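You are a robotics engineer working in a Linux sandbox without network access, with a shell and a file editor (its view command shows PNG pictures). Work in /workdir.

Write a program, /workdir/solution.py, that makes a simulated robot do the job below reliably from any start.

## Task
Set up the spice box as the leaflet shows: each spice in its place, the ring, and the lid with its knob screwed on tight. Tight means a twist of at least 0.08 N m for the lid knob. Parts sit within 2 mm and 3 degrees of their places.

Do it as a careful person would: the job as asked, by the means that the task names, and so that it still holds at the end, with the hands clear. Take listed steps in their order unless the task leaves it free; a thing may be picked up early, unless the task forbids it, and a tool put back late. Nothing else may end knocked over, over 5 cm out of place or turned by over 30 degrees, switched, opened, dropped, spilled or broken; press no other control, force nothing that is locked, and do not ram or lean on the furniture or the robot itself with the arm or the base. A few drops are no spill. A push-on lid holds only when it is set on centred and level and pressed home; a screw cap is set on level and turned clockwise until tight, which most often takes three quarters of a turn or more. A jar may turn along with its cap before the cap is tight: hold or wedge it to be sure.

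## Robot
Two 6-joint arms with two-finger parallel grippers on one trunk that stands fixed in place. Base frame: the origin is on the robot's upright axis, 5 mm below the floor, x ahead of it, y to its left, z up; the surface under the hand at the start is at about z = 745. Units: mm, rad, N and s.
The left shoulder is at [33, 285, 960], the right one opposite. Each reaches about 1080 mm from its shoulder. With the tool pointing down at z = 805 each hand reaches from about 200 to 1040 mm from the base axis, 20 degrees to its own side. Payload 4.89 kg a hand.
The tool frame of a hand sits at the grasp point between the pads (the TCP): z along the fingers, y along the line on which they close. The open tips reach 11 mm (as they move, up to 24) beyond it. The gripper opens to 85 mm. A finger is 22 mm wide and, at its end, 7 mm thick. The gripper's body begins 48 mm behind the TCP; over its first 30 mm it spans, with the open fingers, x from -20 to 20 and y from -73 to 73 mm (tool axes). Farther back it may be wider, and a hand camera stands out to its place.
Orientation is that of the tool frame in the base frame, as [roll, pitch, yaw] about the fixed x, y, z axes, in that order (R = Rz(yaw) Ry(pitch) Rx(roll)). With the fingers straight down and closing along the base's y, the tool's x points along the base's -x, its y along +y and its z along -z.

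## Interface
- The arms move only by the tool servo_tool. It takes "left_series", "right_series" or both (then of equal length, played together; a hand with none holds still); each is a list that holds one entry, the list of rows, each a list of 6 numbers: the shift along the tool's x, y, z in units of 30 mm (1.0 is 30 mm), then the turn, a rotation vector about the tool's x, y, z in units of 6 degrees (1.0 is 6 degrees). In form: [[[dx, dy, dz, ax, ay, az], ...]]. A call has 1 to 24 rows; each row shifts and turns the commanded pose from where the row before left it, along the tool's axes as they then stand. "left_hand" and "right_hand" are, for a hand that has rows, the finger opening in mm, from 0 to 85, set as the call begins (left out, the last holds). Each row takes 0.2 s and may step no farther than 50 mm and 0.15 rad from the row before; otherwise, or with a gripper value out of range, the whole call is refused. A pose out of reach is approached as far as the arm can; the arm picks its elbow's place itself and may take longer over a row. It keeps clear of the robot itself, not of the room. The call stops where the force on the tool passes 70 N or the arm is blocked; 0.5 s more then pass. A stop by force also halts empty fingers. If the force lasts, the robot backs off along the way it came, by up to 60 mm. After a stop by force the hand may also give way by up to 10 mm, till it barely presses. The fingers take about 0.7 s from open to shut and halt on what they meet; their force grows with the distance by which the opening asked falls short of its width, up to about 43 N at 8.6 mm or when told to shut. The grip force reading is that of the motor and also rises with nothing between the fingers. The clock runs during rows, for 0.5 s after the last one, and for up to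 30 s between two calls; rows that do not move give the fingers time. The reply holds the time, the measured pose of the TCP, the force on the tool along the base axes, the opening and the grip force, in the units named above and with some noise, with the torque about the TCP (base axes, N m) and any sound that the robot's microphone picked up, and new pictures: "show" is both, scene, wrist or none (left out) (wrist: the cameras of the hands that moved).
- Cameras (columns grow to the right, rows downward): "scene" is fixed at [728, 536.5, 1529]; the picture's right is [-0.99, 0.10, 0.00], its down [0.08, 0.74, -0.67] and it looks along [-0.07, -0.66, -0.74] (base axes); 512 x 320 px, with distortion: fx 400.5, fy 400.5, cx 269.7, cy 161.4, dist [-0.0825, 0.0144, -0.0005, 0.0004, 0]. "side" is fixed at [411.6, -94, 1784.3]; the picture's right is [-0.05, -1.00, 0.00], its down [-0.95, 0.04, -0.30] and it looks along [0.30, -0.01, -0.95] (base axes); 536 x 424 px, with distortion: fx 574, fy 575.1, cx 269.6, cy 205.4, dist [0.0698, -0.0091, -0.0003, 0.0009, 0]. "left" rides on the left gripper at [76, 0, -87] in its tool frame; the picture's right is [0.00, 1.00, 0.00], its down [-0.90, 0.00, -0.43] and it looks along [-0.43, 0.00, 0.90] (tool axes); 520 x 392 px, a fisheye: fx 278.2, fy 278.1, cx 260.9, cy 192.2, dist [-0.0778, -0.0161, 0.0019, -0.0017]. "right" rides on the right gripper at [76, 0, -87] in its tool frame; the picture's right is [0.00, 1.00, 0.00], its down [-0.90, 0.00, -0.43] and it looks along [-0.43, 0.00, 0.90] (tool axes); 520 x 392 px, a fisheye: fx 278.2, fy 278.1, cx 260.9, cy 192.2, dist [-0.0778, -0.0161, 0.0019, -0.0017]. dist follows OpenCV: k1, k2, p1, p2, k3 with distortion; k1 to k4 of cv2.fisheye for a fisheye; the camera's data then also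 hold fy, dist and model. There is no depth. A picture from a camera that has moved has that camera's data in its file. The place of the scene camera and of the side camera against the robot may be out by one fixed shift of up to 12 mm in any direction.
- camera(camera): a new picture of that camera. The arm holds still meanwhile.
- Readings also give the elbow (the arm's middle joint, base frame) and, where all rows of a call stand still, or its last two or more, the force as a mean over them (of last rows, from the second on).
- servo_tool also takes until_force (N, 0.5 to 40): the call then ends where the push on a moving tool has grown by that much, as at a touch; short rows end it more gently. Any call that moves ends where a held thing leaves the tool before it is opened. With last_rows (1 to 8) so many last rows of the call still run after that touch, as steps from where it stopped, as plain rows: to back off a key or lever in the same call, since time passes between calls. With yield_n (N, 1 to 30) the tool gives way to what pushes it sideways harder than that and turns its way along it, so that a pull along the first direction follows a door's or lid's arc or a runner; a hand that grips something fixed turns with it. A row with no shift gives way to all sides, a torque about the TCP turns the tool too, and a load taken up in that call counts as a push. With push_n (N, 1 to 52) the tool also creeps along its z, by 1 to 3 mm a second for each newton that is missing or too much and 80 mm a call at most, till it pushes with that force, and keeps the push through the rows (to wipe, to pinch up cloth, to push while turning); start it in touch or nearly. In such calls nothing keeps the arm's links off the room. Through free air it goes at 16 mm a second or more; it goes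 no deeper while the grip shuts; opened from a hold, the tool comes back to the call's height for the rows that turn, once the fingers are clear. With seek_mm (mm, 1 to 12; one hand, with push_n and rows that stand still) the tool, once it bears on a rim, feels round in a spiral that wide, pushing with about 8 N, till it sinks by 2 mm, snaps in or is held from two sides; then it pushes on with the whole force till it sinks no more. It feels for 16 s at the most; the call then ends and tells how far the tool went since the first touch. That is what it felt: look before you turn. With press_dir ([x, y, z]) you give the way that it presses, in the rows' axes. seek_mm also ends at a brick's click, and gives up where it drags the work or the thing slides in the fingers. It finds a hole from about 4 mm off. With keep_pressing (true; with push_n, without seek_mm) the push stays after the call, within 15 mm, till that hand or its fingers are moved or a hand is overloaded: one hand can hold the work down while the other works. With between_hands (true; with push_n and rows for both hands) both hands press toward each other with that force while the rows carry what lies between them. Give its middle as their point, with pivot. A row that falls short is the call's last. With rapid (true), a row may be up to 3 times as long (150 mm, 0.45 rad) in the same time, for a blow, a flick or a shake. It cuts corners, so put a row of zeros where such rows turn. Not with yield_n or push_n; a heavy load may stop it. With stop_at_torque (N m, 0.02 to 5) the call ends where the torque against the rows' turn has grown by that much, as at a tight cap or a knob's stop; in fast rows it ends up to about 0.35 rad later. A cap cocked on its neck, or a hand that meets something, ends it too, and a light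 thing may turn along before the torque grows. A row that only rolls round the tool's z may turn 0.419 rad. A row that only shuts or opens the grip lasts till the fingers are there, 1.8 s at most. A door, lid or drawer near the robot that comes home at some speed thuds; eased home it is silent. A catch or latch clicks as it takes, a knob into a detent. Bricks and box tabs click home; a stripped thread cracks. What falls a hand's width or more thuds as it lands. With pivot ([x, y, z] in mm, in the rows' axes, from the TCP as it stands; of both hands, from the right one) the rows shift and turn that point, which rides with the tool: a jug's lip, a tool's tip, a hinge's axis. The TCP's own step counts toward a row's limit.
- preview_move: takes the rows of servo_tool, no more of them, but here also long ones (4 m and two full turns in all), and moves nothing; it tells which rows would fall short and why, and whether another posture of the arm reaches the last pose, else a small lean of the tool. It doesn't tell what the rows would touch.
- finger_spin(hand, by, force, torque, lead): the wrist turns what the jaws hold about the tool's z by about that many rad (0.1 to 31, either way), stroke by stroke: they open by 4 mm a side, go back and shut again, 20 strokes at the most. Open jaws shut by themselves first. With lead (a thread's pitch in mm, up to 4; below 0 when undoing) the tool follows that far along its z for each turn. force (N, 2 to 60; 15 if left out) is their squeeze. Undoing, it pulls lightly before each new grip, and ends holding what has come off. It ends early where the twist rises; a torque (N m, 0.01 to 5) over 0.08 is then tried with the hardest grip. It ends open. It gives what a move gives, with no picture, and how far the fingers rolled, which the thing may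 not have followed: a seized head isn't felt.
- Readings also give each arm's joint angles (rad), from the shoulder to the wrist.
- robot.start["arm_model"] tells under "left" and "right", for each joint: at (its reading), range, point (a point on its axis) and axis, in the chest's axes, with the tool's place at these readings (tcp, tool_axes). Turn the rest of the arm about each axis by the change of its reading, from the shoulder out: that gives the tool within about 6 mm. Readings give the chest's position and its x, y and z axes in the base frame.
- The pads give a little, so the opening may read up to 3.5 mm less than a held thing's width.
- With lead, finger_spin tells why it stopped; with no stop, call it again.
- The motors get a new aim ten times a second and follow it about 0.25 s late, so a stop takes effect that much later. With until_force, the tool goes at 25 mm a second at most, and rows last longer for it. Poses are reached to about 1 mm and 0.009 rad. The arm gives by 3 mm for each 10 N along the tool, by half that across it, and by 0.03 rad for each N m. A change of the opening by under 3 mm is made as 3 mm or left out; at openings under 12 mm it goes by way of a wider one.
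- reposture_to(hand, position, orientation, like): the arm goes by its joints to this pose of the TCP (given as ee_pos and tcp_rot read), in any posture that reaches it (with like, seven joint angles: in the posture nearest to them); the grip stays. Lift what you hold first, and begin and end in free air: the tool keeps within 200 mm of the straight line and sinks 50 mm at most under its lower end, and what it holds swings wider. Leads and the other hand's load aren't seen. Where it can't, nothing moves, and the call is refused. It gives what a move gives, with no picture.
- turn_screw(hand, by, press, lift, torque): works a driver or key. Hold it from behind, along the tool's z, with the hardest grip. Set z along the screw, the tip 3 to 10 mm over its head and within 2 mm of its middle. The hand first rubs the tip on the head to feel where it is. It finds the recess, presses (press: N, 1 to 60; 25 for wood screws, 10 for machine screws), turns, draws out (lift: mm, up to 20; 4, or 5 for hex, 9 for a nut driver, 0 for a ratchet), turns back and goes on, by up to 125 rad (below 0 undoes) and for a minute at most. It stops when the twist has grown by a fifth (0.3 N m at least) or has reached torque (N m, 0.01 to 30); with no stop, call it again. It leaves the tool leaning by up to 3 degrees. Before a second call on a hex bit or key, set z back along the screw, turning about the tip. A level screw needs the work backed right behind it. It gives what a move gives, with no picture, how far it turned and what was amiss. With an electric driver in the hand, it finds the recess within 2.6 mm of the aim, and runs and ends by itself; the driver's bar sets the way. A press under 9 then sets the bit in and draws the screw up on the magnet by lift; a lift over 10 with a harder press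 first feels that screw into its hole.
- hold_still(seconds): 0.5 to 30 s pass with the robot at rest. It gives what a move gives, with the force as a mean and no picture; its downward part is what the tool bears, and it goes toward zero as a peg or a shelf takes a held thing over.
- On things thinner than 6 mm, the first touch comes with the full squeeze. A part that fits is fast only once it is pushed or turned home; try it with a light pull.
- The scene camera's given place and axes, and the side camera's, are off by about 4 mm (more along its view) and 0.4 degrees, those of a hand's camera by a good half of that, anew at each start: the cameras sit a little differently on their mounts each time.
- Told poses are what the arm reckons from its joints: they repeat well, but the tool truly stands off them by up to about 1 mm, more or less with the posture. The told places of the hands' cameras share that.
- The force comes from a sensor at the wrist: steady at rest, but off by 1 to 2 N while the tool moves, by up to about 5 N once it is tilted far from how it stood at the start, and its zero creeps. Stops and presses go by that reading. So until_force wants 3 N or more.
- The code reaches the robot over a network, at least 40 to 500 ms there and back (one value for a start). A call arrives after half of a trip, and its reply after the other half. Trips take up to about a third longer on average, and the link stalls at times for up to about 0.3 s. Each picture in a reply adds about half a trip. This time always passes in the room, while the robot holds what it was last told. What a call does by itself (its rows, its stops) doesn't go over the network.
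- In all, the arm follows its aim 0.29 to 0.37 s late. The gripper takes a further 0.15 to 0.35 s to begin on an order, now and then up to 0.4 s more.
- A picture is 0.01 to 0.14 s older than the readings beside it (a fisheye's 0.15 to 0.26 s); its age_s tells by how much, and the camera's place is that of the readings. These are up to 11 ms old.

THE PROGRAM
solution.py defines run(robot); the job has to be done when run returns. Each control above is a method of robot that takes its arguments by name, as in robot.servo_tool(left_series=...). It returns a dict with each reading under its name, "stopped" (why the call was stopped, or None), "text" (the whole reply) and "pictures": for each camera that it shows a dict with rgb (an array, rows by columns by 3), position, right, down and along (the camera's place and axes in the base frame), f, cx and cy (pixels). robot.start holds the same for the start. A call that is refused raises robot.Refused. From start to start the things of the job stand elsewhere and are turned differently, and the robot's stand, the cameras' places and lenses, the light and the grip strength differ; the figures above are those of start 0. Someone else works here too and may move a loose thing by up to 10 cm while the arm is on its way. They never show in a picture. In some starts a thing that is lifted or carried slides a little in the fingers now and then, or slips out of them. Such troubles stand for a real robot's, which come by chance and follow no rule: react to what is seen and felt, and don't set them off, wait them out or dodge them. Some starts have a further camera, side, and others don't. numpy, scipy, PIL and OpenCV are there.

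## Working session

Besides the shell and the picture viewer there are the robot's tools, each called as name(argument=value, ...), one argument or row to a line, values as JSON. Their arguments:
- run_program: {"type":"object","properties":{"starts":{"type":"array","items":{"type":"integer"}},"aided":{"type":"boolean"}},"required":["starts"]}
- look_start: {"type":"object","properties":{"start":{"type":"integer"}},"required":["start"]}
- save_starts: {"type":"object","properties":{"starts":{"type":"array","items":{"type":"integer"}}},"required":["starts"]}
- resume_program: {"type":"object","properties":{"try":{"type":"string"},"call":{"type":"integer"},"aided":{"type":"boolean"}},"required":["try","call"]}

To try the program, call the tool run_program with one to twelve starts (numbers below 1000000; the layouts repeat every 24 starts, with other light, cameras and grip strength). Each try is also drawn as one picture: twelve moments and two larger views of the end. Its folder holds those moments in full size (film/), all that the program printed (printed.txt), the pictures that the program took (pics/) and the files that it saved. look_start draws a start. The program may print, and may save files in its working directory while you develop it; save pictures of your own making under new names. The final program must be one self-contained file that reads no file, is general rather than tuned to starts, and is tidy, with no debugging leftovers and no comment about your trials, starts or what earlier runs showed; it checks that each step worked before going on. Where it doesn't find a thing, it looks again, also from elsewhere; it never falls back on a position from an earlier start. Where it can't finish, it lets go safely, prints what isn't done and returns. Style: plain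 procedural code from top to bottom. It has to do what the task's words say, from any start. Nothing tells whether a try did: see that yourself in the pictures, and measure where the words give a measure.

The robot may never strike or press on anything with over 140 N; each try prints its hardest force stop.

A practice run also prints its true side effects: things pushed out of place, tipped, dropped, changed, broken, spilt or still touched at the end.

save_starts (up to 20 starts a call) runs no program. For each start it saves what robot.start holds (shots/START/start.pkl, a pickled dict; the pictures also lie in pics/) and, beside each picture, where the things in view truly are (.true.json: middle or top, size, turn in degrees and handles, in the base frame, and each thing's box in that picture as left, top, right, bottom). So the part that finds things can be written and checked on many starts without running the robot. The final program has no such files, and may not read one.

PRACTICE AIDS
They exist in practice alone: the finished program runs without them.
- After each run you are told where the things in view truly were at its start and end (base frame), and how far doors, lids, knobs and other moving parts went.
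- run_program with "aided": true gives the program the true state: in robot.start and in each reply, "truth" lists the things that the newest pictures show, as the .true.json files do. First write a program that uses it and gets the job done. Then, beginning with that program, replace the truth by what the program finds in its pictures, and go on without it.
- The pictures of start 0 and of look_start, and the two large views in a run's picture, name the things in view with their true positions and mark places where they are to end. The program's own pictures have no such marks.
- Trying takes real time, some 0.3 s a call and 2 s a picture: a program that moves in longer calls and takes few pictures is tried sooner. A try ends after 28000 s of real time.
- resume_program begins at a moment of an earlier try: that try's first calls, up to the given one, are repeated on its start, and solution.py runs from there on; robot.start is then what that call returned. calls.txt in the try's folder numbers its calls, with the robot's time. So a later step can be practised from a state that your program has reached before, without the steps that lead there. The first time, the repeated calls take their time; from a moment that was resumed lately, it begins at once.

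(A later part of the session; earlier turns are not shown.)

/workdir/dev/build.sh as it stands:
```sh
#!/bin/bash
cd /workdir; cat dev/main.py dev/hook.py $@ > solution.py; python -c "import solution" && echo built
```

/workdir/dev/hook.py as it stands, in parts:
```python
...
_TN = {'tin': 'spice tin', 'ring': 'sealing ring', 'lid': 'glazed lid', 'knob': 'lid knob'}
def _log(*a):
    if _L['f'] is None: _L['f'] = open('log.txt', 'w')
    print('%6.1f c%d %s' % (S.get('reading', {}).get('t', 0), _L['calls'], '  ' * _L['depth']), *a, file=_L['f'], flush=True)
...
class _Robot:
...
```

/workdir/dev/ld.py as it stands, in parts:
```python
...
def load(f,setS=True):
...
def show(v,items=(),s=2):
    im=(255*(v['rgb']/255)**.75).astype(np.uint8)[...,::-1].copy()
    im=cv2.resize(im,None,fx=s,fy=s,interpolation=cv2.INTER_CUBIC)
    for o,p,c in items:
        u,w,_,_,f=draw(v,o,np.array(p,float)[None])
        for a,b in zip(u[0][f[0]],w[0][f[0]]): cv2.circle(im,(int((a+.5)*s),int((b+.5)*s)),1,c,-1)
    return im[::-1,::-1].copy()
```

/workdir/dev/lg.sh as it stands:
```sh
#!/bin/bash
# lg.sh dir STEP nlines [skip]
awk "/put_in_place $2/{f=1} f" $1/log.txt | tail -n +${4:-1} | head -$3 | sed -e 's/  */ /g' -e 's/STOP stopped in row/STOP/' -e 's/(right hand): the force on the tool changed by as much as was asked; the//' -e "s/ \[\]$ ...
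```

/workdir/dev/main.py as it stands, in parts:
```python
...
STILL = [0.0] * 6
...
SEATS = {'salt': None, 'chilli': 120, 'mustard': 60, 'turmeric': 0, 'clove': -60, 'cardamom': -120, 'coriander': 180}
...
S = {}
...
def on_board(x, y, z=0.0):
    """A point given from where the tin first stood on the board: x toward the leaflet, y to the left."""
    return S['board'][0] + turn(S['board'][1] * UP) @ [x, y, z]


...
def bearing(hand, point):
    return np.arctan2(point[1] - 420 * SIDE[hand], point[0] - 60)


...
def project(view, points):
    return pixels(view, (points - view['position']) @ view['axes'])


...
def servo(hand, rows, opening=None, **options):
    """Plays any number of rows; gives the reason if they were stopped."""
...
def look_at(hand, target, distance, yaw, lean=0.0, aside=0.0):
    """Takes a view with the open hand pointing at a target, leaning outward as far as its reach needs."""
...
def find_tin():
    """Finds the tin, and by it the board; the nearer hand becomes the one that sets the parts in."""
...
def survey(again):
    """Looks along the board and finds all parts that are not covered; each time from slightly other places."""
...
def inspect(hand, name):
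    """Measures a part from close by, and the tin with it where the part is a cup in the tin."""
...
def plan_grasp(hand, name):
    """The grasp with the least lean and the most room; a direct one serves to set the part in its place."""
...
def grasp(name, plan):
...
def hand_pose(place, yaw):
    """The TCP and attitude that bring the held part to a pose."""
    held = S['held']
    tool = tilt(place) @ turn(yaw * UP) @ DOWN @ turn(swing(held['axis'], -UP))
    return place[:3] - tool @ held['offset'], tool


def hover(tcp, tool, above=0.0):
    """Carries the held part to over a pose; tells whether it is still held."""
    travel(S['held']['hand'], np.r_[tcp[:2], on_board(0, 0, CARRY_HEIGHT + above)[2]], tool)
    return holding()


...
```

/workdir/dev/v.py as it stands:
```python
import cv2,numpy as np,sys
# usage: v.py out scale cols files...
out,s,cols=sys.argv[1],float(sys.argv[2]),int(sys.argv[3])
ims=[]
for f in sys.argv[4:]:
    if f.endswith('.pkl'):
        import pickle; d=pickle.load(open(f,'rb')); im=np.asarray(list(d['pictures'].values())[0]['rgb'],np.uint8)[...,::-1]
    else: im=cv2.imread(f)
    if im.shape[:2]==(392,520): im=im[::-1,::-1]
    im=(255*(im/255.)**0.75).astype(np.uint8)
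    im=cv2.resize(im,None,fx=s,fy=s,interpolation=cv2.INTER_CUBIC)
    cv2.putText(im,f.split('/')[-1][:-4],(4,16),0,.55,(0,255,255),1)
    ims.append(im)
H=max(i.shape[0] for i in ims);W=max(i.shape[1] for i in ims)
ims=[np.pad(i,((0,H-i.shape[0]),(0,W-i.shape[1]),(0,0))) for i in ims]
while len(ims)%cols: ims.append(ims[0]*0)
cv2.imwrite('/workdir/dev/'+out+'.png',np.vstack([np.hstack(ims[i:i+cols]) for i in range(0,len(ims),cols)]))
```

```bash
cd /workdir; grep -h -B3 -A1 -E "left the tool|leaves|slipped" runs/012_*/log.txt | sed -e 's/  */ /g' | grep -v "fit ->" | cut -c1-330 | head -28; echo; dev/lg.sh runs/012_start48 RING 40 | grep -v -E " pic |see_base"
```

```text
 89.9 c49 servo l {'left_hand': 40.0} [873.7 73.4 797.7] yaw 3 F [-0.1, 0.6, 0.8] T [-0.07, -0.03, 0.0] op 52.1 24.7 []
 91.7 c49 grasp -> (True, (array([0.59, 0. , 4.35]), array([-0., -0., -1.])))
 91.7 c49 set_aside 
 94.1 c51 servo l {} [768.3 79.2 880.2] yaw 2 F [0.1, -0.1, 0.1] T [0.01, 0.01, 0.0] op 40.3 0.1 STOP stopped in row 5 (left hand): the held thing left the tool; the commanded pose is now the []
 95.9 c52 servo l {'left_hand': 62.0} [768.4 78.9 880.6] yaw 2 F [0.0, -0.2, 0.4] T [0.04, -0.01, 0.0] op 62.4 0.1 []
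--
 460.1 c240 servo r {'right_hand': 0.0} [ 649.5 -349.2 790.9] yaw -12 F [0.3, -0.7, 0.7] T [0.08, 0.07, 0.01] op 5.7 28.2 []
 461.8 c240 grasp -> (True, (array([-0.25, 0. , 27.66]), array([ 0., 0., -1.])))
 461.8 c240 set_in 
 461.8 c241 servo r {} [ 649.8 -349.1 850. ] yaw -12 F [-0.3, -0.1, -0.4] T [0.0, -0.04, 0.0] op 0.0 22.6 STOP stopped in row 5 (right hand): the held thing left the tool; the commanded pose is now the []
 466.6 c243 servo r {'right_hand': 24.0} [ 701.1 -115.7 929.7] yaw -12 F [0.0, -1.2, 0.4] T [0.16, 0.01, 0.0] op 23.9 0.1 []
--
 310.1 c172 servo r {'right_hand': 40.0} [ 932.3 -450. 802.1] yaw 10 F [0.2, -0.3, 0.2] T [0.03, 0.05, 0.01] op 51.8 41.7 []
 312.0 c172 grasp -> (True, (array([-4.15, 0. , 4.12]), array([ 0., 0., -1.])))
 312.0 c172 set_in 
 314.0 c174 servo r {} [ 862.6 -392.3 882.5] yaw 10 F [0.8, -0.1, -0.8] T [0.03, 0.13, 0.01] op 40.0 0.0 STOP stopped in row 4 (right hand): the held thing left the tool; the commanded pose is now the []
 315.4 c175 servo r {'right_hand': 58.0} [ 862.7 -392. 882.9] yaw 10 F [0.5, 0.5, -0.3] T [-0.05, 0.09, 0.01] op 58.0 0.1 []
--
 294.1 c177 servo r {'right_hand': 40.0} [846. -42.8 788.7] yaw 2 F [-0.7, -0.3, 0.2] T [0.05, -0.08, 0.0] op 51.9 19.9 []
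 295.8 c177 grasp -> (True, (array([-3.86, 0. , 4.27]), array([-0., 0., -1.])))
 295.8 c177 set_in 
 295.8 c178 servo r {} [846.3 -42.6 866.2] yaw 2 F [0.1, 0.0, -1.0] T [0.02, 0.03, -0.01] op 40.3 0.0 STOP stopped in row 6 (right hand): the held thing left the tool; the commanded pose is now the []
 300.6 c180 servo r {'right_hand': 58.0} [ 656.3 -248.6 871.8] yaw 62 F [0.3, -0.3, -1.2] T [0.05, 0.06, 0.01] op 58.3 0.0 []
--
 74.3 c49 servo l {'left_hand': 40.0} [875.8 40. 800.4] yaw -11 F [-0.2, 0.2, 0.4] T [-0.03, -0.08, 0.01] op 52.0 37.4 []
 76.0 c49 grasp -> (True, (array([-0.09, 0. , 4.54]), array([-0.05, -0. , -1. ])))
 76.0 c49 set_aside 
 76.0 c50 servo l {} [875.3 40.1 857.9] yaw -11 F [-0.2, -0.2, -0.5] T [0.06, 0.0, -0.01] op 40.3 0.1 STOP stopped in row 5 (left hand): the held thing left the tool; the commanded pose is now the []

 525.0 c256 put_in_place RING
 525.0 c256 inspect ('right', 'ring')
 530.4 c260 fit -> ring [689.4 79.9 767.2 | 0.0 -0.2 0.0] from [690.0 80.1 765.5 | -0.3 0.0 0.0] sup [0.43, 0.44]
 530.4 c260 inspect -> True [689.4 79.9 767.2 | 0.0 -0.2 0.0] TRUE [690.0, 80.0, 761.0] top 767.0 tilt 0 yaw 69.0
 530.4 c260 seated -> ring False err [-27.9 239.1 -45.4 | -0.0 -0.1 -2.8]
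 530.4 c260 grasp ring right cost 1.0 yaw -17 op 24 direct True tcp [661.63 -9.64 782.65] z [ 0. 0. -1.]
 533.5 c262 servo r {'until_force': 4.5} [661.9 -9.7 782.6] yaw -17 F [-0.7, -0.1, 1.2] T [0.02, -0.11, 0.02] op 24.1 0.1
 538.1 c262 feel -> left -0.1 xy [ 0.27 -0.06]
 538.1 c263 servo r {'right_hand': 0.0} [661.9 -9.7 782.6] yaw -17 F [-0.5, -0.2, 1.6] T [0.07, -0.12, 0.05] op 8.4 24.8
 540.1 c263 grasp -> (True, (array([ 0.24, 93.7 , 15.69]), array([-0., 0., -1.])))
 540.1 c263 set_in 
 545.7 c266 fit -> ring [716.4 -159.4 864.8 | -2.6 1.5 0.0] from [716.4 -159.5 864.4 | -0.1 -0.1 0.0] sup [0.31]
 545.7 c266 see_held -> [ 0.23 93.8 15.29] [-0.02 0.05 -1. ] op 8.4 TRUE [716.0, -160.0, 858.0] top 871.0 tilt 3 yaw 69.0
 545.7 c266 fit -> tin [717.4 -158.9 807.8 | 0.1 -0.0 2.8] from [717.3 -159.2 807.7 | 0.0 -0.1 2.8] sup [0.32]
 547.9 c268 servo r {'until_force': 4.5} [ 689.3 -250.1 829.8] yaw -17 F [-1.2, -0.7, 1.4] T [-0.2, -0.02, 0.01] op 8.4 25.1 STOP 7 
 551.6 c268 feel -> left 6.8 xy [-0.2 -0.88]
 555.0 c271 fit -> ring [717.9 -159.6 870.3 | -0.0 -0.0 0.0] from [717.4 -159.4 870.7 | 0.0 -0.0 0.0] sup [0.31]
 555.0 c271 see_held -> [-0.26 93.78 15.63] [-0.01 0.05 -1. ] op 8.4 TRUE [718.0, -159.0, 864.0] top 870.0 tilt 0 yaw 68.0
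 555.0 c271 fit -> tin [717.7 -159.1 807.7 | 0.1 0.0 2.9] from [717.4 -158.9 807.8 | 0.1 -0.0 2.9] sup [0.33]
 557.2 c273 servo r {'until_force': 4.5} [ 689.5 -248.7 831.1] yaw -17 F [-0.1, 0.5, 1.9] T [-0.1, -0.03, 0.02] op 8.4 24.8 STOP 7 
 560.9 c273 feel -> left 7.9 xy [0.15 0.58]
 564.5 c276 fit -> ring [717.3 -159.2 869.9 | 0.1 0.1 0.0] from [717.8 -159.2 869.9 | 0.1 0.1 0.0] sup [0.31]
 564.5 c276 see_held -> [ 0.27 93.61 15.62] [-0.01 0.05 -1. ] op 8.4 TRUE [717.0, -159.0, 863.0] top 870.0 tilt 0 yaw 68.0
 564.5 c276 fit -> tin [717.4 -159.1 807.6 | 0.1 0.0 2.9] from [717.7 -159.1 807.7 | 0.1 0.0 2.9] sup [0.34]
 566.8 c278 servo r {'until_force': 4.5} [ 689.3 -249.5 830.8] yaw -17 F [0.1, 0.7, 2.0] T [-0.13, -0.03, 0.02] op 8.4 24.7 STOP 7 
 570.5 c278 feel -> left 7.7 xy [-0.25 -0.25]
 573.9 c281 fit -> ring [717.5 -159.6 870.6 | -2.9 3.3 0.0] from [718.0 -158.6 869.6 | 0.1 0.1 0.0] sup [0.3]
 573.9 c281 see_held -> [ 0.42 92.56 14.6 ] [-0.05 0.12 -0.99] op 8.1 TRUE [718.0, -159.0, 870.0] top 877.0 tilt 0 yaw 69.0
 573.9 c281 fit -> tin [717.4 -159.2 807.9 | 0.1 0.0 2.7] from [717.4 -159.1 807.6 | 0.1 0.0 2.7] sup [0.33]
 576.1 c283 servo r {'until_force': 4.5} [ 689.7 -248.3 831.7] yaw -17 F [0.4, 0.2, 1.8] T [-0.04, 0.06, 0.03] op 8.1 24.6 STOP 5 
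```

```bash
cd /workdir; for r in runs/012_* runs/011_*; do echo $r; awk "/put_in_place RING/{f=1} /put_in_place LID/{f=0} f" $r/log.txt | awk '/set_in $/{g=1} /set_in ->|set_aside/{g=0} g&&/feel ->/{printf "  left %s", $6} /seated -> ring True/{print "  ", $7,$8,$9,$10,$11,$12,$13}'; done | paste - -; for n in SALT CHILLI MUSTARD TURMERIC CLOVE CARDAMOM CORIANDER LID; do echo -n "$n "; for r in runs/012_*; do awk "/put_in_place [A-Z]/{f=0} /put_in_place $n/{f=1} f" $r/log.txt | awk '/set_in $/{g=1} /set_in ->|set_aside/{g=0} g&&/feel ->/{printf " %s", $6}'; echo -n " |"; done; echo; done;  dev/lg.sh runs/012_start48 RING 100 41 | grep -E "until_force|see_held|seated" | head -12; python dev/v.py a 1.5 2 runs/012_start48/v079.pkl runs/012_start48/v082.pkl runs/012_start48/v035.pkl runs/012_start52/v081.pkl
```

```text
runs/012_start48	  left 6.8  left 7.9  left 7.7  left 15.3  left 15.6  left 15.6  left 0.3   err [0.2 -0.1 -0.4 | -0.1 -0.0
runs/012_start49	  left 1.0   err [0.0 -0.8 -0.9 | 0.0 0.1
runs/012_start50	  left 0.1   err [0.3 -0.5 -0.0 | 0.0 -0.0
runs/012_start51	  left 3.0   err [0.6 -0.1 -0.4 | 0.1 0.1
runs/012_start52	  left -0.8   err [0.7 -0.4 -0.5 | -0.0 0.1
runs/012_start53	  left -1.0   err [0.3 -0.1 -0.5 | -0.1 0.3
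runs/012_start54	  left 2.7   err [0.6 0.1 -0.6 | -0.2 -0.0
runs/012_start55	  left 3.4   err [0.7 0.0 -0.5 | -0.1 0.3
runs/011_start26	  left 2.5   err [0.3 0.1 -0.5 | -0.0 0.2
runs/011_start34	  left 1.9   err [1.0 -0.7 0.2 | 0.2 -0.0
SALT  -0.5 | 0.1 | 6.7 | 0.3 | 7.0 | 0.9 | 5.3 | -0.5 |
CHILLI  1.5 | 1.0 | 1.0 | 1.0 | 0.8 | 0.6 | 4.9 | 10.7 1.2 |
MUSTARD  0.7 | 1.0 | 0.8 | 0.2 | 1.0 | 0.5 | 0.9 | 0.5 |
TURMERIC  0.3 | 0.8 | 3.1 | 1.7 | 0.0 | 0.2 | 8.6 6.8 | 0.2 |
CLOVE  2.0 | 6.2 | 7.1 | 5.9 | 1.3 | 6.2 | 1.4 | 1.6 |
CARDAMOM  1.5 | 0.9 | 1.3 | 0.8 | 1.3 | 0.6 | 6.5 | 1.0 |
CORIANDER  -0.2 | 0.5 | 1.0 | 6.2 0.9 | 0.6 | 0.5 | 0.8 | 0.5 |
LID  0.2 | 0.5 | 0.4 | 0.8 | -0.1 | -0.2 | 0.7 | 0.7 |
 582.7 c286 see_held -> [ 0.09 92.56 14.65] [-0.05 0.12 -0.99] op 8.1 TRUE [718.0, -158.0, 876.0] top 892.0 tilt 4 yaw 69.0
 585.0 c288 servo r {'until_force': 4.5} [ 689. -248.6 831.8] yaw -17 F [0.7, 1.4, 2.2] T [-0.21, 0.08, 0.01] op 8.1 24.6 STOP 5 
 591.6 c291 see_held -> [-0. 92.52 14.86] [-0.06 0.12 -0.99] op 8.1 TRUE [718.0, -159.0, 877.0] top 894.0 tilt 5 yaw 68.0
 593.9 c293 servo r {'until_force': 4.5} [ 689.8 -248.8 831.7] yaw -17 F [0.4, -0.1, 0.9] T [0.0, 0.01, 0.01] op 8.1 25.1 STOP 5 
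 602.6 c296 see_held -> [-0.21 92.15 14.9 ] [-0.05 0.12 -0.99] op 8.1 TRUE [656.0, 120.0, 877.0] top 893.0 tilt 5 yaw 99.0
 604.8 c298 servo r {'until_force': 4.5} [676.4 27.6 780.1] yaw 13 F [0.9, 0.4, 1.6] T [-0.12, 0.06, 0.03] op 8.1 25.0 STOP 9 
 614.9 c301 see_held -> [-0.02 92.29 16.74] [-0.07 0.13 -0.99] op 8.1 TRUE [733.0, 143.0, 877.0] top 894.0 tilt 5 yaw 97.0
 617.0 c303 servo r {'until_force': 4.5} [751. 50.3 780.2] yaw 11 F [-0.7, 0.4, 1.8] T [-0.12, -0.07, 0.01] op 8.1 24.7 STOP 9 
 627.8 c306 see_held -> [-0.22 91.48 16.66] [-0.07 0.14 -0.99] op 8.1 TRUE [716.0, 62.0, 878.0] top 898.0 tilt 6 yaw 150.0
 630.0 c308 servo r {'until_force': 4.5} [801.2 20.9 780.3] yaw 65 F [-0.9, -0.1, 2.4] T [-0.08, -0.18, 0.01] op 8.1 24.4 STOP 8 
 660.1 c325 seated -> salt True err [-1.2 1.3 1.0 | 3.3 0.3 -3.0]
 660.1 c325 seated -> chilli True err [-1.2 0.2 -0.5 | -0.2 -0.3 -3.0]
```

View /workdir/dev/a.png

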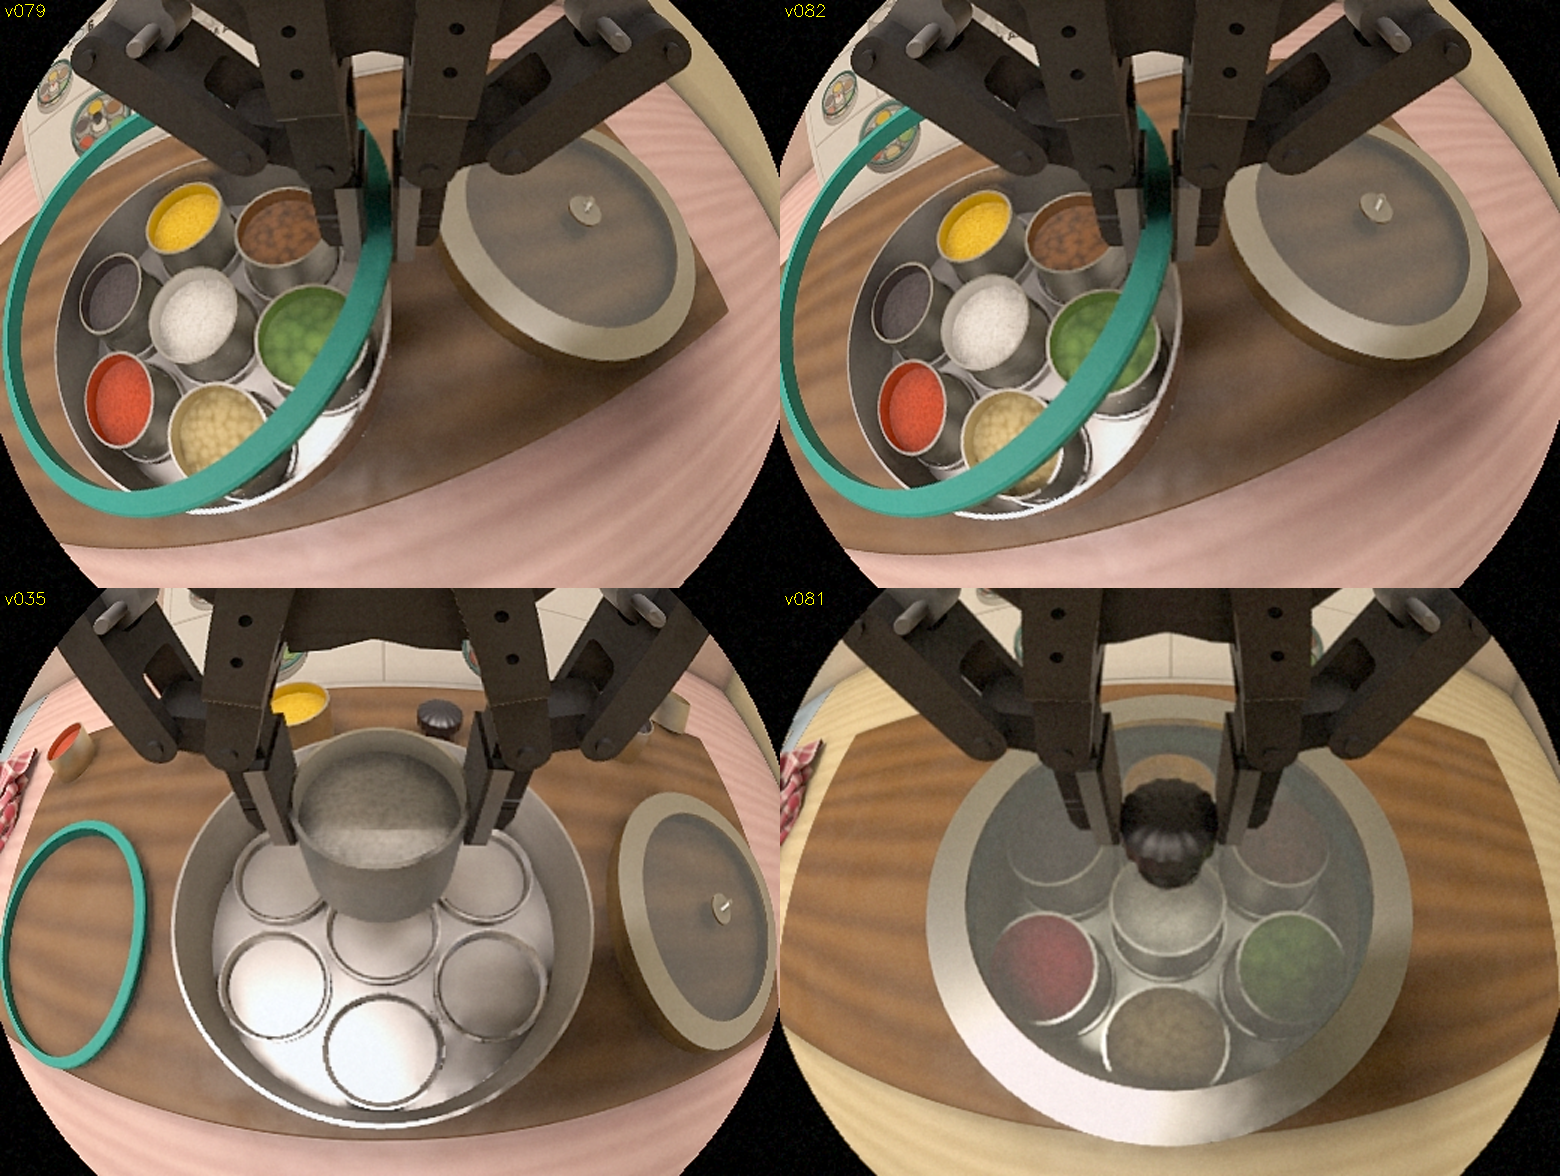

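```bash
cd /workdir; for a in "50 CORIANDER" "53 SALT"; do set -- $a; W=200 dev/lg.sh runs/012_start$1 $2 60 | grep -E "inspect ->|servo" | head -5; done; echo; W=200 dev/lg.sh runs/012_start55 CHILLI 130 | grep -E "inspect ->|until_force|see_held|grasp c|see_base|40.0\}" | head -28
```

```text
 262.3 c157 inspect -> True [722.0 -605.7 786.2 | -0.1 -1.8 0.0] TRUE [722.0, -605.0, 768.0] top 787.0 tilt 0 yaw -7.0
 264.0 c159 servo r {'until_force': 4.5} [ 718.4 -605.2 789.9] yaw -14 F [-0.1, 0.0, 0.1] T [0.0, -0.01, 0.03] op 72.0 0.1
 267.6 c160 servo r {'right_hand': 40.0} [ 718.4 -605.2 790. ] yaw -14 F [-0.1, 0.0, 0.1] T [0.0, 0.0, 0.05] op 40.0 0.1
 269.5 c161 servo r {'right_hand': 72.0} [ 718.4 -605.2 790. ] yaw -14 F [0.0, 0.0, 0.4] T [-0.01, 0.01, 0.03] op 72.0 0.1
 303.1 c180 inspect -> True [766.1 -563.7 787.8 | -0.2 -0.6 0.0] TRUE [767.0, -564.0, 768.0] top 787.0 tilt 0 yaw -7.0
 55.0 c35 inspect -> True [827.9 44.9 785.5 | -0.4 1.2 0.0] TRUE [829.0, 44.0, 765.0] top 784.0 tilt 0 yaw -60.0
 56.7 c37 servo r {'until_force': 4.5} [827.4 44.5 789.4] yaw 2 F [0.0, 0.3, 0.0] T [-0.05, 0.02, 0.01] op 71.9 0.1
 60.2 c38 servo r {'right_hand': 40.0} [827.4 44.5 789.4] yaw 2 F [0.0, 0.0, -0.3] T [0.0, 0.01, 0.0] op 40.3 0.2
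 61.9 c39 servo r {'right_hand': 72.0} [827.4 44.5 789.4] yaw 2 F [0.1, 0.2, -0.2] T [-0.04, 0.04, 0.0] op 71.9 0.1
 95.3 c58 inspect -> True [794.6 114.7 784.6 | 0.2 0.4 0.0] TRUE [795.0, 114.0, 765.0] top 784.0 tilt 0 yaw -58.0

 183.7 c107 inspect -> True [892.1 124.0 794.4 | -0.1 -1.0 0.0] TRUE [892.0, 124.0, 775.0] top 794.0 tilt 0 yaw 79.0
 183.7 c107 grasp chilli left cost 30.1 yaw -11 op 72 direct False tcp [892.08 123.96 798.15] z [ 0.02 -0. -1. ]
 185.2 c109 servo l {'until_force': 4.5} [892.1 124.2 798.3] yaw -11 F [-0.4, 0.6, 0.2] T [-0.09, -0.04, -0.02] op 72.3 0.0
 188.9 c110 servo l {'left_hand': 40.0} [892.1 124.1 798.6] yaw -11 F [-0.7, 0.8, 0.7] T [-0.08, -0.09, 0.01] op 52.0 37.9
 194.9 c113 see_held -> [ 0.67 -0.01 2.89] [-0.02 0.01 -1. ] op 52.0 TRUE [792.0, 10.0, 856.0] top 876.0 tilt 1 yaw 33.0
 196.3 c115 servo l {'until_force': 4.5} [792.5 9.3 798.5] yaw -58 F [-1.0, 0.0, 0.2] T [-0.01, -0.16, 0.0] op 52.0 37.7 STOP 10 (left hand): the force on the tool changed by as much as was asked; the
 213.1 c122 inspect -> True [792.2 8.7 794.5 | 0.0 0.5 0.0] TRUE [793.0, 9.0, 775.0] top 794.0 tilt 0 yaw 33.0
 213.1 c122 grasp chilli right cost 0.1 yaw -11 op 72 direct True tcp [788.32 9.48 798.32] z [-0.01 0. -1. ]
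 215.2 c124 servo r {'until_force': 4.5} [787.8 9.5 797.8] yaw -11 F [-0.2, 0.2, 0.3] T [-0.03, -0.01, 0.02] op 72.0 0.0
 218.7 c125 servo r {'right_hand': 40.0} [787.8 9.5 797.8] yaw -11 F [-0.5, 0.2, 0.3] T [-0.02, -0.05, 0.02] op 40.0 0.1
 254.3 c146 inspect -> True [880.7 26.1 795.1 | -0.3 -1.1 0.0] TRUE [881.0, 26.0, 775.0] top 794.0 tilt 0 yaw 28.0
 254.3 c146 grasp chilli left cost 35.2 yaw 20 op 72 direct False tcp [879.93 25.89 798.82] z [ 0.07 0.01 -1. ]
 256.4 c148 servo l {'until_force': 4.5} [880.4 26.4 798.9] yaw 19 F [-0.3, 0.5, 0.1] T [-0.08, -0.05, -0.02] op 72.0 0.3
 260.1 c149 servo l {'left_hand': 40.0} [879.7 25.6 799.4] yaw 19 F [-0.2, 0.4, 0.8] T [-0.06, 0.01, -0.02] op 51.5 37.9
 266.8 c152 see_held -> [-0.08 -0.35 3.29] [-0.07 -0.02 -1. ] op 51.5 TRUE [792.0, 10.0, 856.0] top 876.0 tilt 1 yaw -49.0
 268.3 c154 servo l {'until_force': 4.5} [792.2 10.5 799.6] yaw -58 F [-0.2, 0.4, 0.3] T [-0.03, -0.04, -0.01] op 51.5 37.7 STOP 10 (left hand): the force on the tool changed by as much as was asked; 
 285.3 c161 inspect -> True [791.9 8.2 793.6 | 0.2 -0.3 0.0] TRUE [792.0, 9.0, 775.0] top 794.0 tilt 0 yaw -49.0
 285.3 c161 grasp chilli right cost 0.3 yaw -10 op 72 direct True tcp [787.96 8.95 797.38] z [ 0. 0. -1.]
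 287.4 c163 servo r {'until_force': 4.5} [788.4 9.2 797.9] yaw -11 F [-0.1, 0.2, 0.8] T [-0.03, -0.01, 0.02] op 72.0 0.0
 291.2 c164 servo r {'right_hand': 40.0} [788.4 9.3 798.1] yaw -11 F [0.1, 0.7, 0.8] T [-0.03, -0.03, 0.02] op 51.5 37.9
 297.2 c167 see_held -> [-1.47 -0.14 5.49] [-0.02 -0.01 -1. ] op 51.5 TRUE [650.0, -89.0, 854.0] top 874.0 tilt 1 yaw -111.0
 297.2 c167 see_base -> False [672.0 -151.5 805.9 | 0.1 -0.0 -10.5] TRUE [670.0, -150.0, 782.0] top 808.0 tilt 0 yaw -101.0
 299.0 c169 see_held -> [-1.41 0.03 5.43] [-0.02 -0.01 -1. ] op 51.5 TRUE [651.0, -92.0, 900.0] top 919.0 tilt 0 yaw -111.0
 299.0 c169 see_base -> True [670.7 -149.8 807.8 | -0.0 -0.0 -10.3] TRUE [670.0, -150.0, 782.0] top 808.0 tilt 0 yaw -101.0
 300.8 c171 servo r {'until_force': 4.5} [648.5 -88.3 813.8] yaw -71 F [-0.2, -0.2, 0.9] T [0.03, -0.04, 0.02] op 51.5 38.4 STOP 6 
 307.6 c174 see_held -> [4.68 0.18 6.15] [ 0.03 0. -1. ] op 51.5 TRUE [648.0, -85.0, 899.0] top 920.0 tilt 3 yaw -115.0
 307.6 c174 see_base -> True [670.5 -149.8 807.8 | -0.1 -0.0 -10.1] TRUE [670.0, -150.0, 782.0] top 808.0 tilt 0 yaw -101.0
 309.4 c176 servo r {'until_force': 4.5} [650.6 -94. 804.8] yaw -71 F [-0.1, 0.2, 0.6] T [0.01, -0.06, 0.03] op 51.5 37.9 STOP 11 
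```

```bash
cd /workdir; for r in runs/012_*; do echo -n "${r: -2} strokes $(grep -c stop_at_torque $r/log.txt) "; grep -E "stop_at_torque.*STOP" $r/log.txt | sed 's/.*STOP stopped in//' | cut -c1-8 | tr '\n' ' '; grep keep_pressing $r/log.txt | sed 's/.* F /F /' | cut -c1-70; done; for r in runs/012_*; do grep -E "seated -> (lid|knob) True" $r/log.txt | sed 's/.*seated -> //' | tr '\n' ' '; tail -1 $r/log.txt | sed 's/.*-> True//' | cut -c1-45;  grep "fit -> tin" $r/log.txt | tail -2 | cut -c20-70 | tr '\n' ' '; echo; done; cat runs/012_*/log.txt | grep "fit ->" | python -c "
import sys,re,collections,numpy as np
D=collections.defaultdict(list)
for l in sys.stdin:
    k=l.split('fit -> ')[1].split()[0]; s=l.split('sup')[1].strip()
    if s: s=eval(s); D[k,len(s)].append(min(s))
    else: D[k,0].append(0)
for k in sorted(D): print(k,len(D[k]),np.percentile(D[k],[0,5,25,50]))
"
```

```text
48 strokes 4  row 18  F [-2.6, -1.0, 11.3] T [-0.07, 0.11, 0.26] op 31.1 24.7  []
49 strokes 5  row 18   row 2 ( F [-3.3, -0.7, 12.2] T [-0.12, 0.1, 0.15] op 31.5 29.9  []
F [-3.0, -1.0, 12.1] T [-0.12, 0.01, 0.32] op 31.5 29.9  []
50 strokes 4  row 18  F [-3.1, -0.5, 12.1] T [-0.12, 0.2, 0.44] op 31.3 31.8  []
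51 strokes 4  row 18  F [-1.7, -1.3, 11.4] T [0.03, 0.18, 0.33] op 32.0 42.7  []
52 strokes 0 53 strokes 4  row 18  F [-2.9, -1.1, 11.5] T [-0.07, 0.13, 0.27] op 31.9 18.9  []
54 strokes 4  row 18  F [-2.4, 0.4, 10.2] T [-0.24, 0.04, 0.31] op 31.2 28.2  []
55 strokes 4  row 18  F [-2.3, -0.6, 12.2] T [-0.09, 0.15, 0.21] op 32.0 37.8  []
lid True err [0.8 -1.1 0.3 | 0.0 0.1 0.0] knob True err [0.5 0.8 -0.5 | 0.0 0.0 0.0]  [718.8 -159.2 815.6 | 0.1 0.1 2.8] TRUE [719
fit -> tin [717.5 -159.2 807.5 | 0.2 -0.0 3.0] from fit -> tin [717.6 -158.9 807.8 | 0.0 0.1 3.0] from  
lid True err [0.3 -0.6 0.4 | 0.0 0.0 -0.0] knob True err [1.1 0.7 -0.1 | -0.0 0.0 0.0]  [703.2 -115.0 804.2 | 0.3 0.1 -12.3] TRUE [7
t -> tin [701.4 -114.8 796.2 | -0.0 -0.1 -12.1] fro fit -> tin [701.5 -114.8 796.8 | 0.1 -0.1 -12.3] fr 
lid True err [-0.1 -0.8 0.1 | 0.0 0.1 0.0] knob True err [-1.7 0.6 -0.7 | -0.0 0.0 0.0]  [652.8 -285.1 809.5 | 0.1 0.0 -13.7] TRUE [6
t -> tin [651.6 -284.9 801.6 | -0.0 -0.1 -13.4] fro fit -> tin [651.8 -284.6 801.4 | 0.0 -0.1 -13.7] fr 
lid True err [1.2 0.1 0.4 | -0.2 0.0 0.0] knob True err [-0.2 -0.3 -0.1 | -0.0 0.0 0.0]  [660.7 -141.2 806.3 | 0.2 0.2 -6.5] TRUE [66
t -> tin [659.9 -140.5 797.8 | 0.2 -0.1 -6.3] from  fit -> tin [659.7 -140.6 798.1 | 0.2 -0.1 -6.9] fro 
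lid True err [0.3 -0.2 0.2 | -0.0 0.0 0.0]  874.8 c521  put_in_place -> ('knob', False)
t -> tin [680.4 -170.2 810.4 | 0.1 -0.1 10.0] from  fit -> tin [680.1 -170.9 810.7 | 0.2 -0.2 9.9] from 
lid True err [0.3 -0.3 0.3 | 0.1 -0.2 -0.0] knob True err [-1.1 -0.3 1.8 | 0.0 0.0 -0.0]  [689.2 -188.5 807.2 | 0.2 0.2 2.4] TRUE [689
t -> tin [687.7 -188.6 798.8 | 0.2 0.1 2.2] from [6 fit -> tin [688.3 -188.6 799.3 | 0.2 0.1 2.2] from  
lid True err [0.7 -0.2 0.5 | 0.1 0.2 0.0] knob True err [-0.2 -0.3 -0.2 | 0.0 -0.0 -0.0]  [663.9 -137.9 808.0 | 0.0 0.2 -6.0] TRUE [66
t -> tin [662.6 -138.2 799.8 | 0.1 0.1 -6.2] from [ fit -> tin [662.9 -138.0 799.9 | 0.1 0.0 -6.1] from 
lid True err [0.1 -0.5 0.3 | 0.2 -0.1 0.0] knob True err [0.5 -0.4 -0.5 | 0.0 0.0 0.0]  [670.3 -150.6 815.8 | -0.0 0.1 -10.3] TRUE [
t -> tin [670.6 -150.4 807.5 | -0.1 -0.1 -10.8] fro fit -> tin [670.4 -150.2 807.8 | -0.0 -0.2 -10.5] f 
('cup', 0) 10 [0. 0. 0. 0.]
('cup', 1) 101 [0.22 0.24 0.28 0.31]
('cup', 2) 136 [0.24   0.3075 0.3475 0.39  ]
('knob', 0) 15 [0. 0. 0. 0.]
('knob', 1) 12 [0.25   0.2555 0.2675 0.325 ]
('knob', 2) 22 [0.43   0.4405 0.49   0.52  ]
('lid', 1) 21 [0.41 0.41 0.43 0.47]
('lid', 2) 31 [0.49  0.495 0.52  0.53 ]
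('ring', 1) 25 [0.22  0.272 0.29  0.31 ]
('ring', 2) 17 [0.39  0.398 0.4   0.41 ]
('tin', 0) 2 [0. 0. 0. 0.]
('tin', 1) 113 [0.23 0.24 0.3  0.34]
('tin', 2) 57 [0.31  0.318 0.35  0.37 ]
```

```bash
cd /workdir; cat > dev/exp1.py <<'E'

def _tr():
    t = S['reading'].get('truth') or []
    if isinstance(t, dict): t = t['things']
    return {x['name']: x for x in t}
def _drop(name, xy):
    hand = S['worker']
    if not inspect(hand, name): return
    plan = plan_grasp(hand, name)
    if not grasp(name, plan): return
    tcp, tool = hand_pose(np.r_[xy, 800, 0, 0, 0], plan['yaw'])
    hover(tcp, tool, 60 * (name == 'lid') * 0)
    servo(hand, [STILL] * 8, 85 if name in SEATS else 50); S['held'] = None
    _log('DROP', name, _tr().get(_TN.get(name, name + ' cup')))
def run(robot):
    robot = _Robot(robot)
    S.clear()
    S.update(robot=robot, reading=robot.start, aim={}, parked=set(), mount={}, things={}, done=set(), held=None, board=None)
    find_tin(); survey(0)
    k = int(S['things']['tin'][0] * 10) % 7 - 3
    T = S['things']
    _drop('turmeric', on_board(-104 - k, 0)[:2])
    _drop('cardamom', on_board(0.7 * (90 + k), 0.7 * (90 + k))[:2])
    _drop('clove', T['mustard'][:2] + [-22, 20 + k])
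    _drop('knob', on_board(0.7 * (102 + k), -0.7 * (102 + k))[:2])
    survey(0); survey(1)
    for n, t in _tr().items():
        if ('cup' in n or 'knob' in n) and t['tilt'] > 25:
            c = np.array(t['centre']); y = 0.5 * bearing('right', c)
            _log('CLOSE', t)
            look_at('right', c, 135, y, aside=45); look_at('right', c, 95, y)
E
bash dev/build.sh dev/exp1.py
```

```text
built
```

run_program(
  starts=[34,51,54],
  aided=true,
)

```text
start 34: the program ran to its end; ended at 198 s after 99 calls; force stops 0; side effects: none; picture: runs/013_start34/film.png
truly, at the start (base frame, mm): spice tin middle [678.0, -89.0, 776.0], turned -90.0 degrees; salt cup middle [847.0, 135.0, 769.0], turned 90.0 degrees; turmeric cup middle [846.0, -35.0, 769.0], turned 90.0 degrees; mustard cup middle [844.0, -290.0, 769.0], turned 90.0 degrees; chilli cup middle [848.0, 220.0, 769.0], turned 90.0 degrees; coriander cup middle [878.0, -418.0, 769.0], turned 109.0 degrees; cardamom cup middle [847.0, 50.0, 769.0], turned 90.0 degrees; clove cup middle [830.0, -177.0, 769.0], turned -173.0 degrees; sealing ring middle [657.0, 188.0, 756.0], turned 37.0 degrees; glazed lid middle [676.0, -354.0, 767.0], turned 89.0 degrees; lid knob middle [824.0, -107.0, 764.0], turned -80.0 degrees; napkin middle [781.0, 399.0, 766.0], its own corners [[904.0, 357.0, 741.0], [782.0, 387.0, 741.0], [715.0, 344.0, 741.0], [808.0, 501.0, 743.0]], 20% lying open; spice board middle [730.0, -89.0, 745.0], turned -90.0 degrees; pump cover middle [571.0, 616.0, 753.0], turned 90.0 degrees
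truly, at the end (base frame, mm):

start 51: the program ran to its end; ended at 174 s after 99 calls; force stops 0; side effects: none; picture: runs/013_start51/film.png
truly, at the start (base frame, mm): spice tin middle [660.0, -141.0, 773.0], turned -97.0 degrees; salt cup middle [854.0, 62.0, 766.0], turned 83.0 degrees; turmeric cup middle [833.0, -107.0, 766.0], turned 83.0 degrees; mustard cup middle [801.0, -360.0, 766.0], turned 83.0 degrees; chilli cup middle [925.0, 148.0, 763.0], turned 175.0 degrees; coriander cup middle [791.0, -444.0, 766.0], turned 83.0 degrees; cardamom cup middle [843.0, -22.0, 766.0], turned 83.0 degrees; clove cup middle [788.0, -268.0, 766.0], turned -4.0 degrees; sealing ring middle [662.0, 131.0, 753.0], turned 1.0 degrees; glazed lid middle [631.0, -379.0, 763.0], turned 83.0 degrees; lid knob middle [811.0, -203.0, 760.0], turned -100.0 degrees; spice board middle [712.0, -147.0, 742.0], turned -97.0 degrees; napkin middle [818.0, 332.0, 762.0], its own corners [[936.0, 276.0, 737.0], [818.0, 320.0, 737.0], [747.0, 285.0, 737.0], [857.0, 430.0, 739.0]], 20% lying open
truly, at the end (base frame, mm):

start 54: the program ran to its end; ended at 205 s after 111 calls; force stops 0; side effects: none; picture: runs/013_start54/film.png
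truly, at the start (base frame, mm): spice tin middle [664.0, -138.0, 774.0], turned -96.0 degrees; salt cup middle [829.0, 67.0, 767.0], turned 159.0 degrees; turmeric cup middle [830.0, -112.0, 767.0], turned -155.0 degrees; mustard cup middle [809.0, -355.0, 767.0], turned 84.0 degrees; chilli cup middle [897.0, 167.0, 767.0], turned -111.0 degrees; coriander cup middle [831.0, -473.0, 767.0], turned 176.0 degrees; cardamom cup middle [845.0, -17.0, 767.0], turned 84.0 degrees; clove cup middle [818.0, -270.0, 767.0], turned 84.0 degrees; sealing ring middle [646.0, 99.0, 754.0], turned 82.0 degrees; glazed lid middle [620.0, -448.0, 765.0], turned -84.0 degrees; lid knob middle [796.0, -202.0, 762.0], turned 19.0 degrees; spice board middle [716.0, -144.0, 743.0], turned -96.0 degrees; napkin middle [814.0, 337.0, 764.0], its own corners [[932.0, 283.0, 739.0], [813.0, 325.0, 739.0], [743.0, 289.0, 739.0], [851.0, 436.0, 741.0]], 20% lying open
truly, at the end (base frame, mm): spice tin middle [664.0, -138.0, 774.0], turned -96.0 degrees; salt cup middle [829.0, 67.0, 767.0], turned 159.0 degrees; turmeric cup middle [822.0, -106.0, 767.0], turned -129.0 degrees; mustard cup middle [810.0, -355.0, 767.0], turned 86.0 degrees; chilli cup middle [897.0, 167.0, 767.0], turned -111.0 degrees; coriander cup middle [831.0, -473.0, 767.0], turned 176.0 degrees; cardamom cup middle [700.0, -87.0, 778.0], turned 158.0 degrees; clove cup middle [759.0, -369.0, 774.0], turned 81.0 degrees; sealing ring middle [646.0, 99.0, 754.0], turned 82.0 degrees; glazed lid middle [620.0, -448.0, 765.0], turned -84.0 degrees; lid knob middle [670.0, -343.0, 767.0], turned -14.0 degrees; spice board middle [716.0, -144.0, 743.0], turned -96.0 degrees; spice box leaflet middle [976.0, -171.0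, 871.0], turned -96.0 degrees; pump impeller middle [541.0, 583.0, 754.0], turned 104.0 degrees; pump cover middle [626.0, 574.0, 751.0], turned 84.0 degrees; bearing ring middle [710.0, 565.0, 743.0], turned 84.0 degrees
```

```bash
cd /workdir; grep -hE "DROP|CLOSE" runs/013_*/log.txt | cut -c1-260; for r in 34 51 54; do ls runs/013_start$r/*.pkl | wc -l; done;  python dev/v.py a 1.3 3 runs/013_start34/v03{1,3}.pkl runs/013_start51/v03{1,3}.pkl runs/013_start54/v03{1,3}.pkl
```

```text
  81.5 c41  DROP turmeric None
 102.7 c51  DROP cardamom None
 124.0 c61  DROP clove None
 146.2 c71  DROP knob None
  71.8 c41  DROP turmeric None
  91.2 c51  DROP cardamom None
 109.6 c61  DROP clove None
 128.0 c71  DROP knob None
  75.0 c41  DROP turmeric {'name': 'turmeric cup', 'centre': [822.0, -106.0, 767.0], 'size': [52.0, 52.0, 38.0], 'yaw': -129.0, 'tilt': 0, 'foot_top_z': [748.0, 786.0]}
  95.1 c51  DROP cardamom {'name': 'cardamom cup', 'centre': [700.0, -87.0, 778.0], 'size': [52.0, 52.0, 38.0], 'yaw': 158.0, 'tilt': 89, 'foot_top_z': [744.0, 813.0]}
 114.1 c61  DROP clove {'name': 'clove cup', 'centre': [758.0, -372.0, 775.0], 'size': [52.0, 52.0, 38.0], 'yaw': 81.0, 'tilt': 89, 'foot_top_z': [739.0, 810.0]}
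 133.4 c71  DROP knob {'name': 'lid knob', 'centre': [670.0, -343.0, 767.0], 'size': [32.0, 32.0, 27.0], 'yaw': -14.0, 'tilt': 118, 'foot_top_z': [744.0, 790.0]}
 180.4 c99  CLOSE {'name': 'cardamom cup', 'centre': [700.0, -87.0, 778.0], 'size': [52.0, 52.0, 38.0], 'yaw': 158.0, 'tilt': 89, 'foot_top_z': [744.0, 813.0]}
 195.3 c103  CLOSE {'name': 'clove cup', 'centre': [759.0, -369.0, 774.0], 'size': [52.0, 52.0, 38.0], 'yaw': 81.0, 'tilt': 89, 'foot_top_z': [738.0, 811.0]}
 200.2 c107  CLOSE {'name': 'lid knob', 'centre': [670.0, -343.0, 767.0], 'size': [32.0, 32.0, 27.0], 'yaw': -14.0, 'tilt': 118, 'foot_top_z': [744.0, 790.0]}
37
37
43
```

View /workdir/dev/a.png

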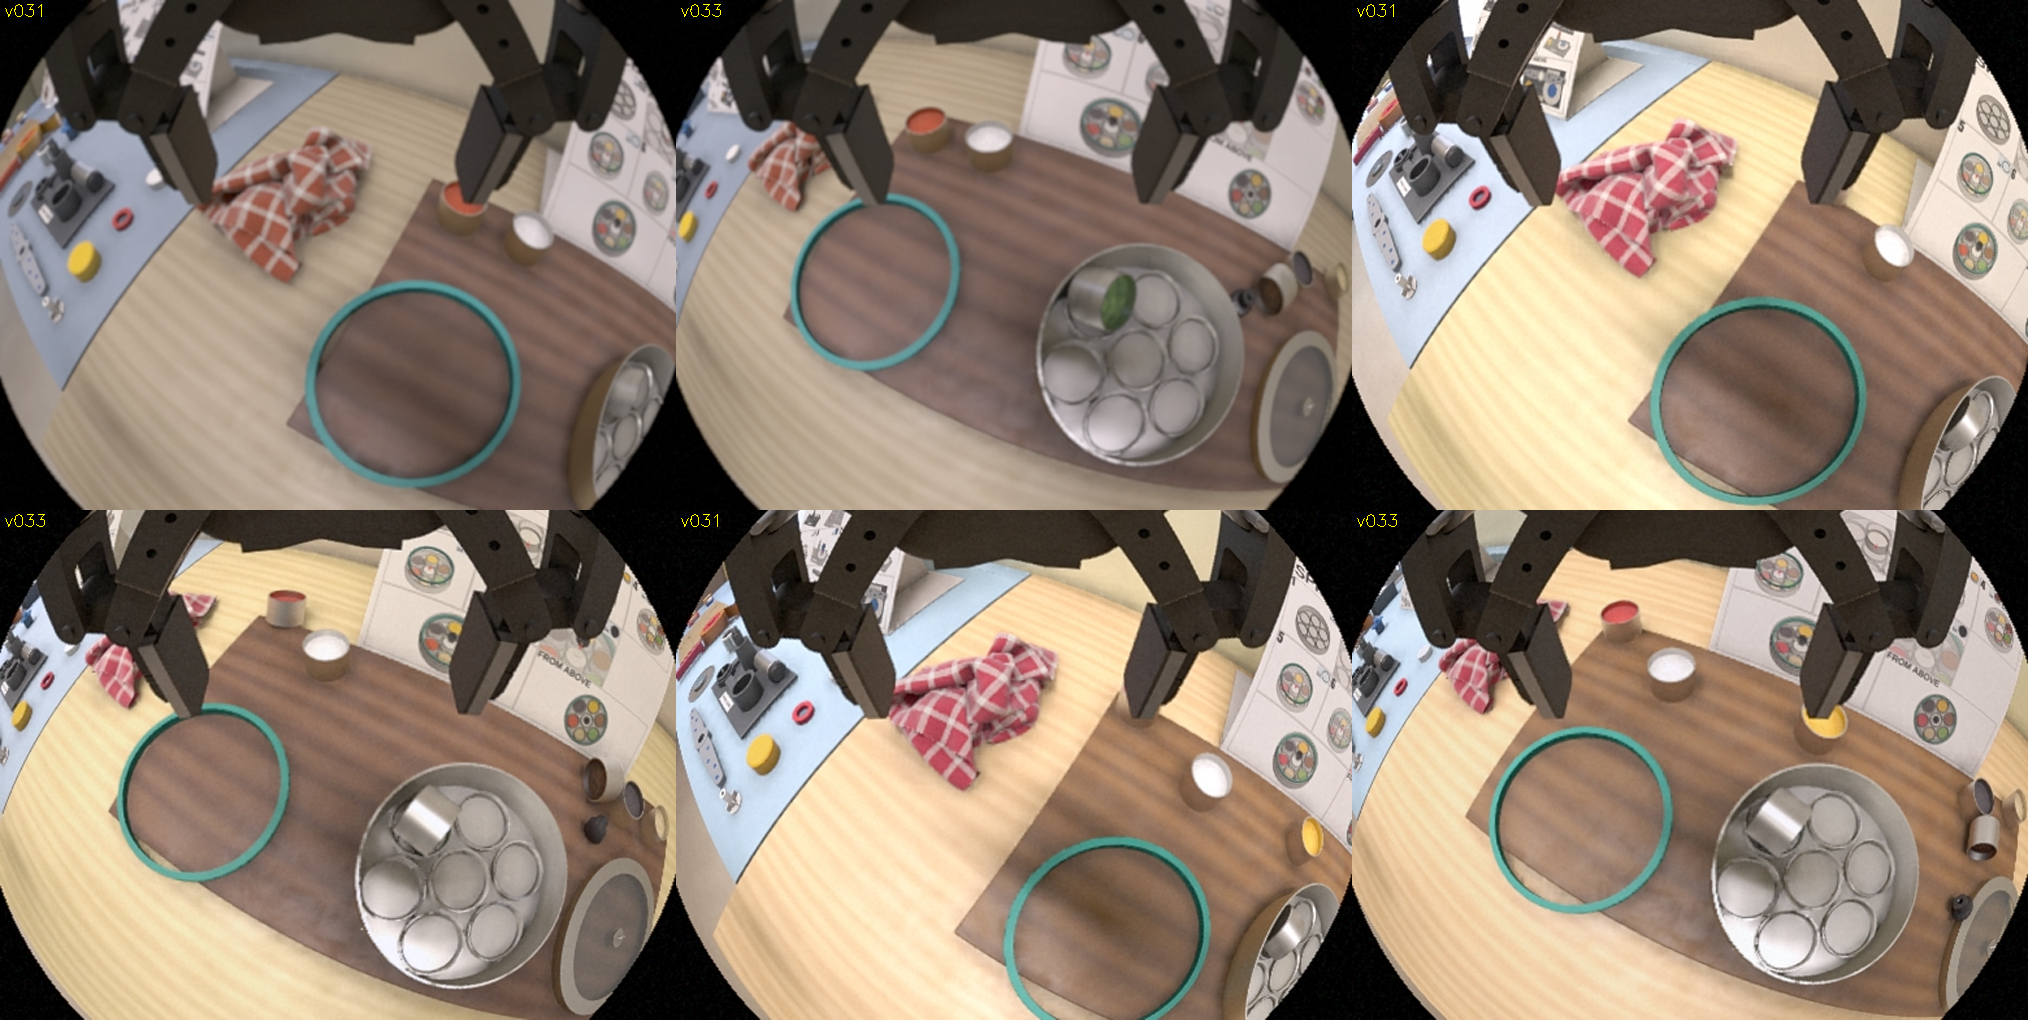

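```bash
cd /workdir; cat > /tmp/t3.py <<'E'
import sys; sys.path.insert(0,'/workdir/dev')
from ld import *
rows=[]
for n,ks in (('cardamom cup',(33,34,35,38,39)),('clove cup',(34,35,36,40,41)),('lid knob',(34,35,37,42,43))):
    r=[]
    for k in ks:
        v=load('runs/013_start54/v%03d.pkl'%k); c=np.array({'cardamom cup':[700,-87,778],'clove cup':[759,-369,774],'lid knob':[670,-343,767]}[n],float)
        u,w=project(v,c); d=np.linalg.norm(c-v['position']); h=int((50 if 'cup' in n else 30)*278/d)
        im=cv2.getRectSubPix(show(v,s=1)[::-1,::-1].copy(),(2*h,2*h),(float(u),float(w)))[::-1,::-1]
        r.append(cv2.resize(im,(300,300),interpolation=cv2.INTER_CUBIC))
    rows.append(np.hstack(r))
cv2.imwrite('dev/a.png',np.vstack(rows))
E
python /tmp/t3.py
```

```text
(no output)
```

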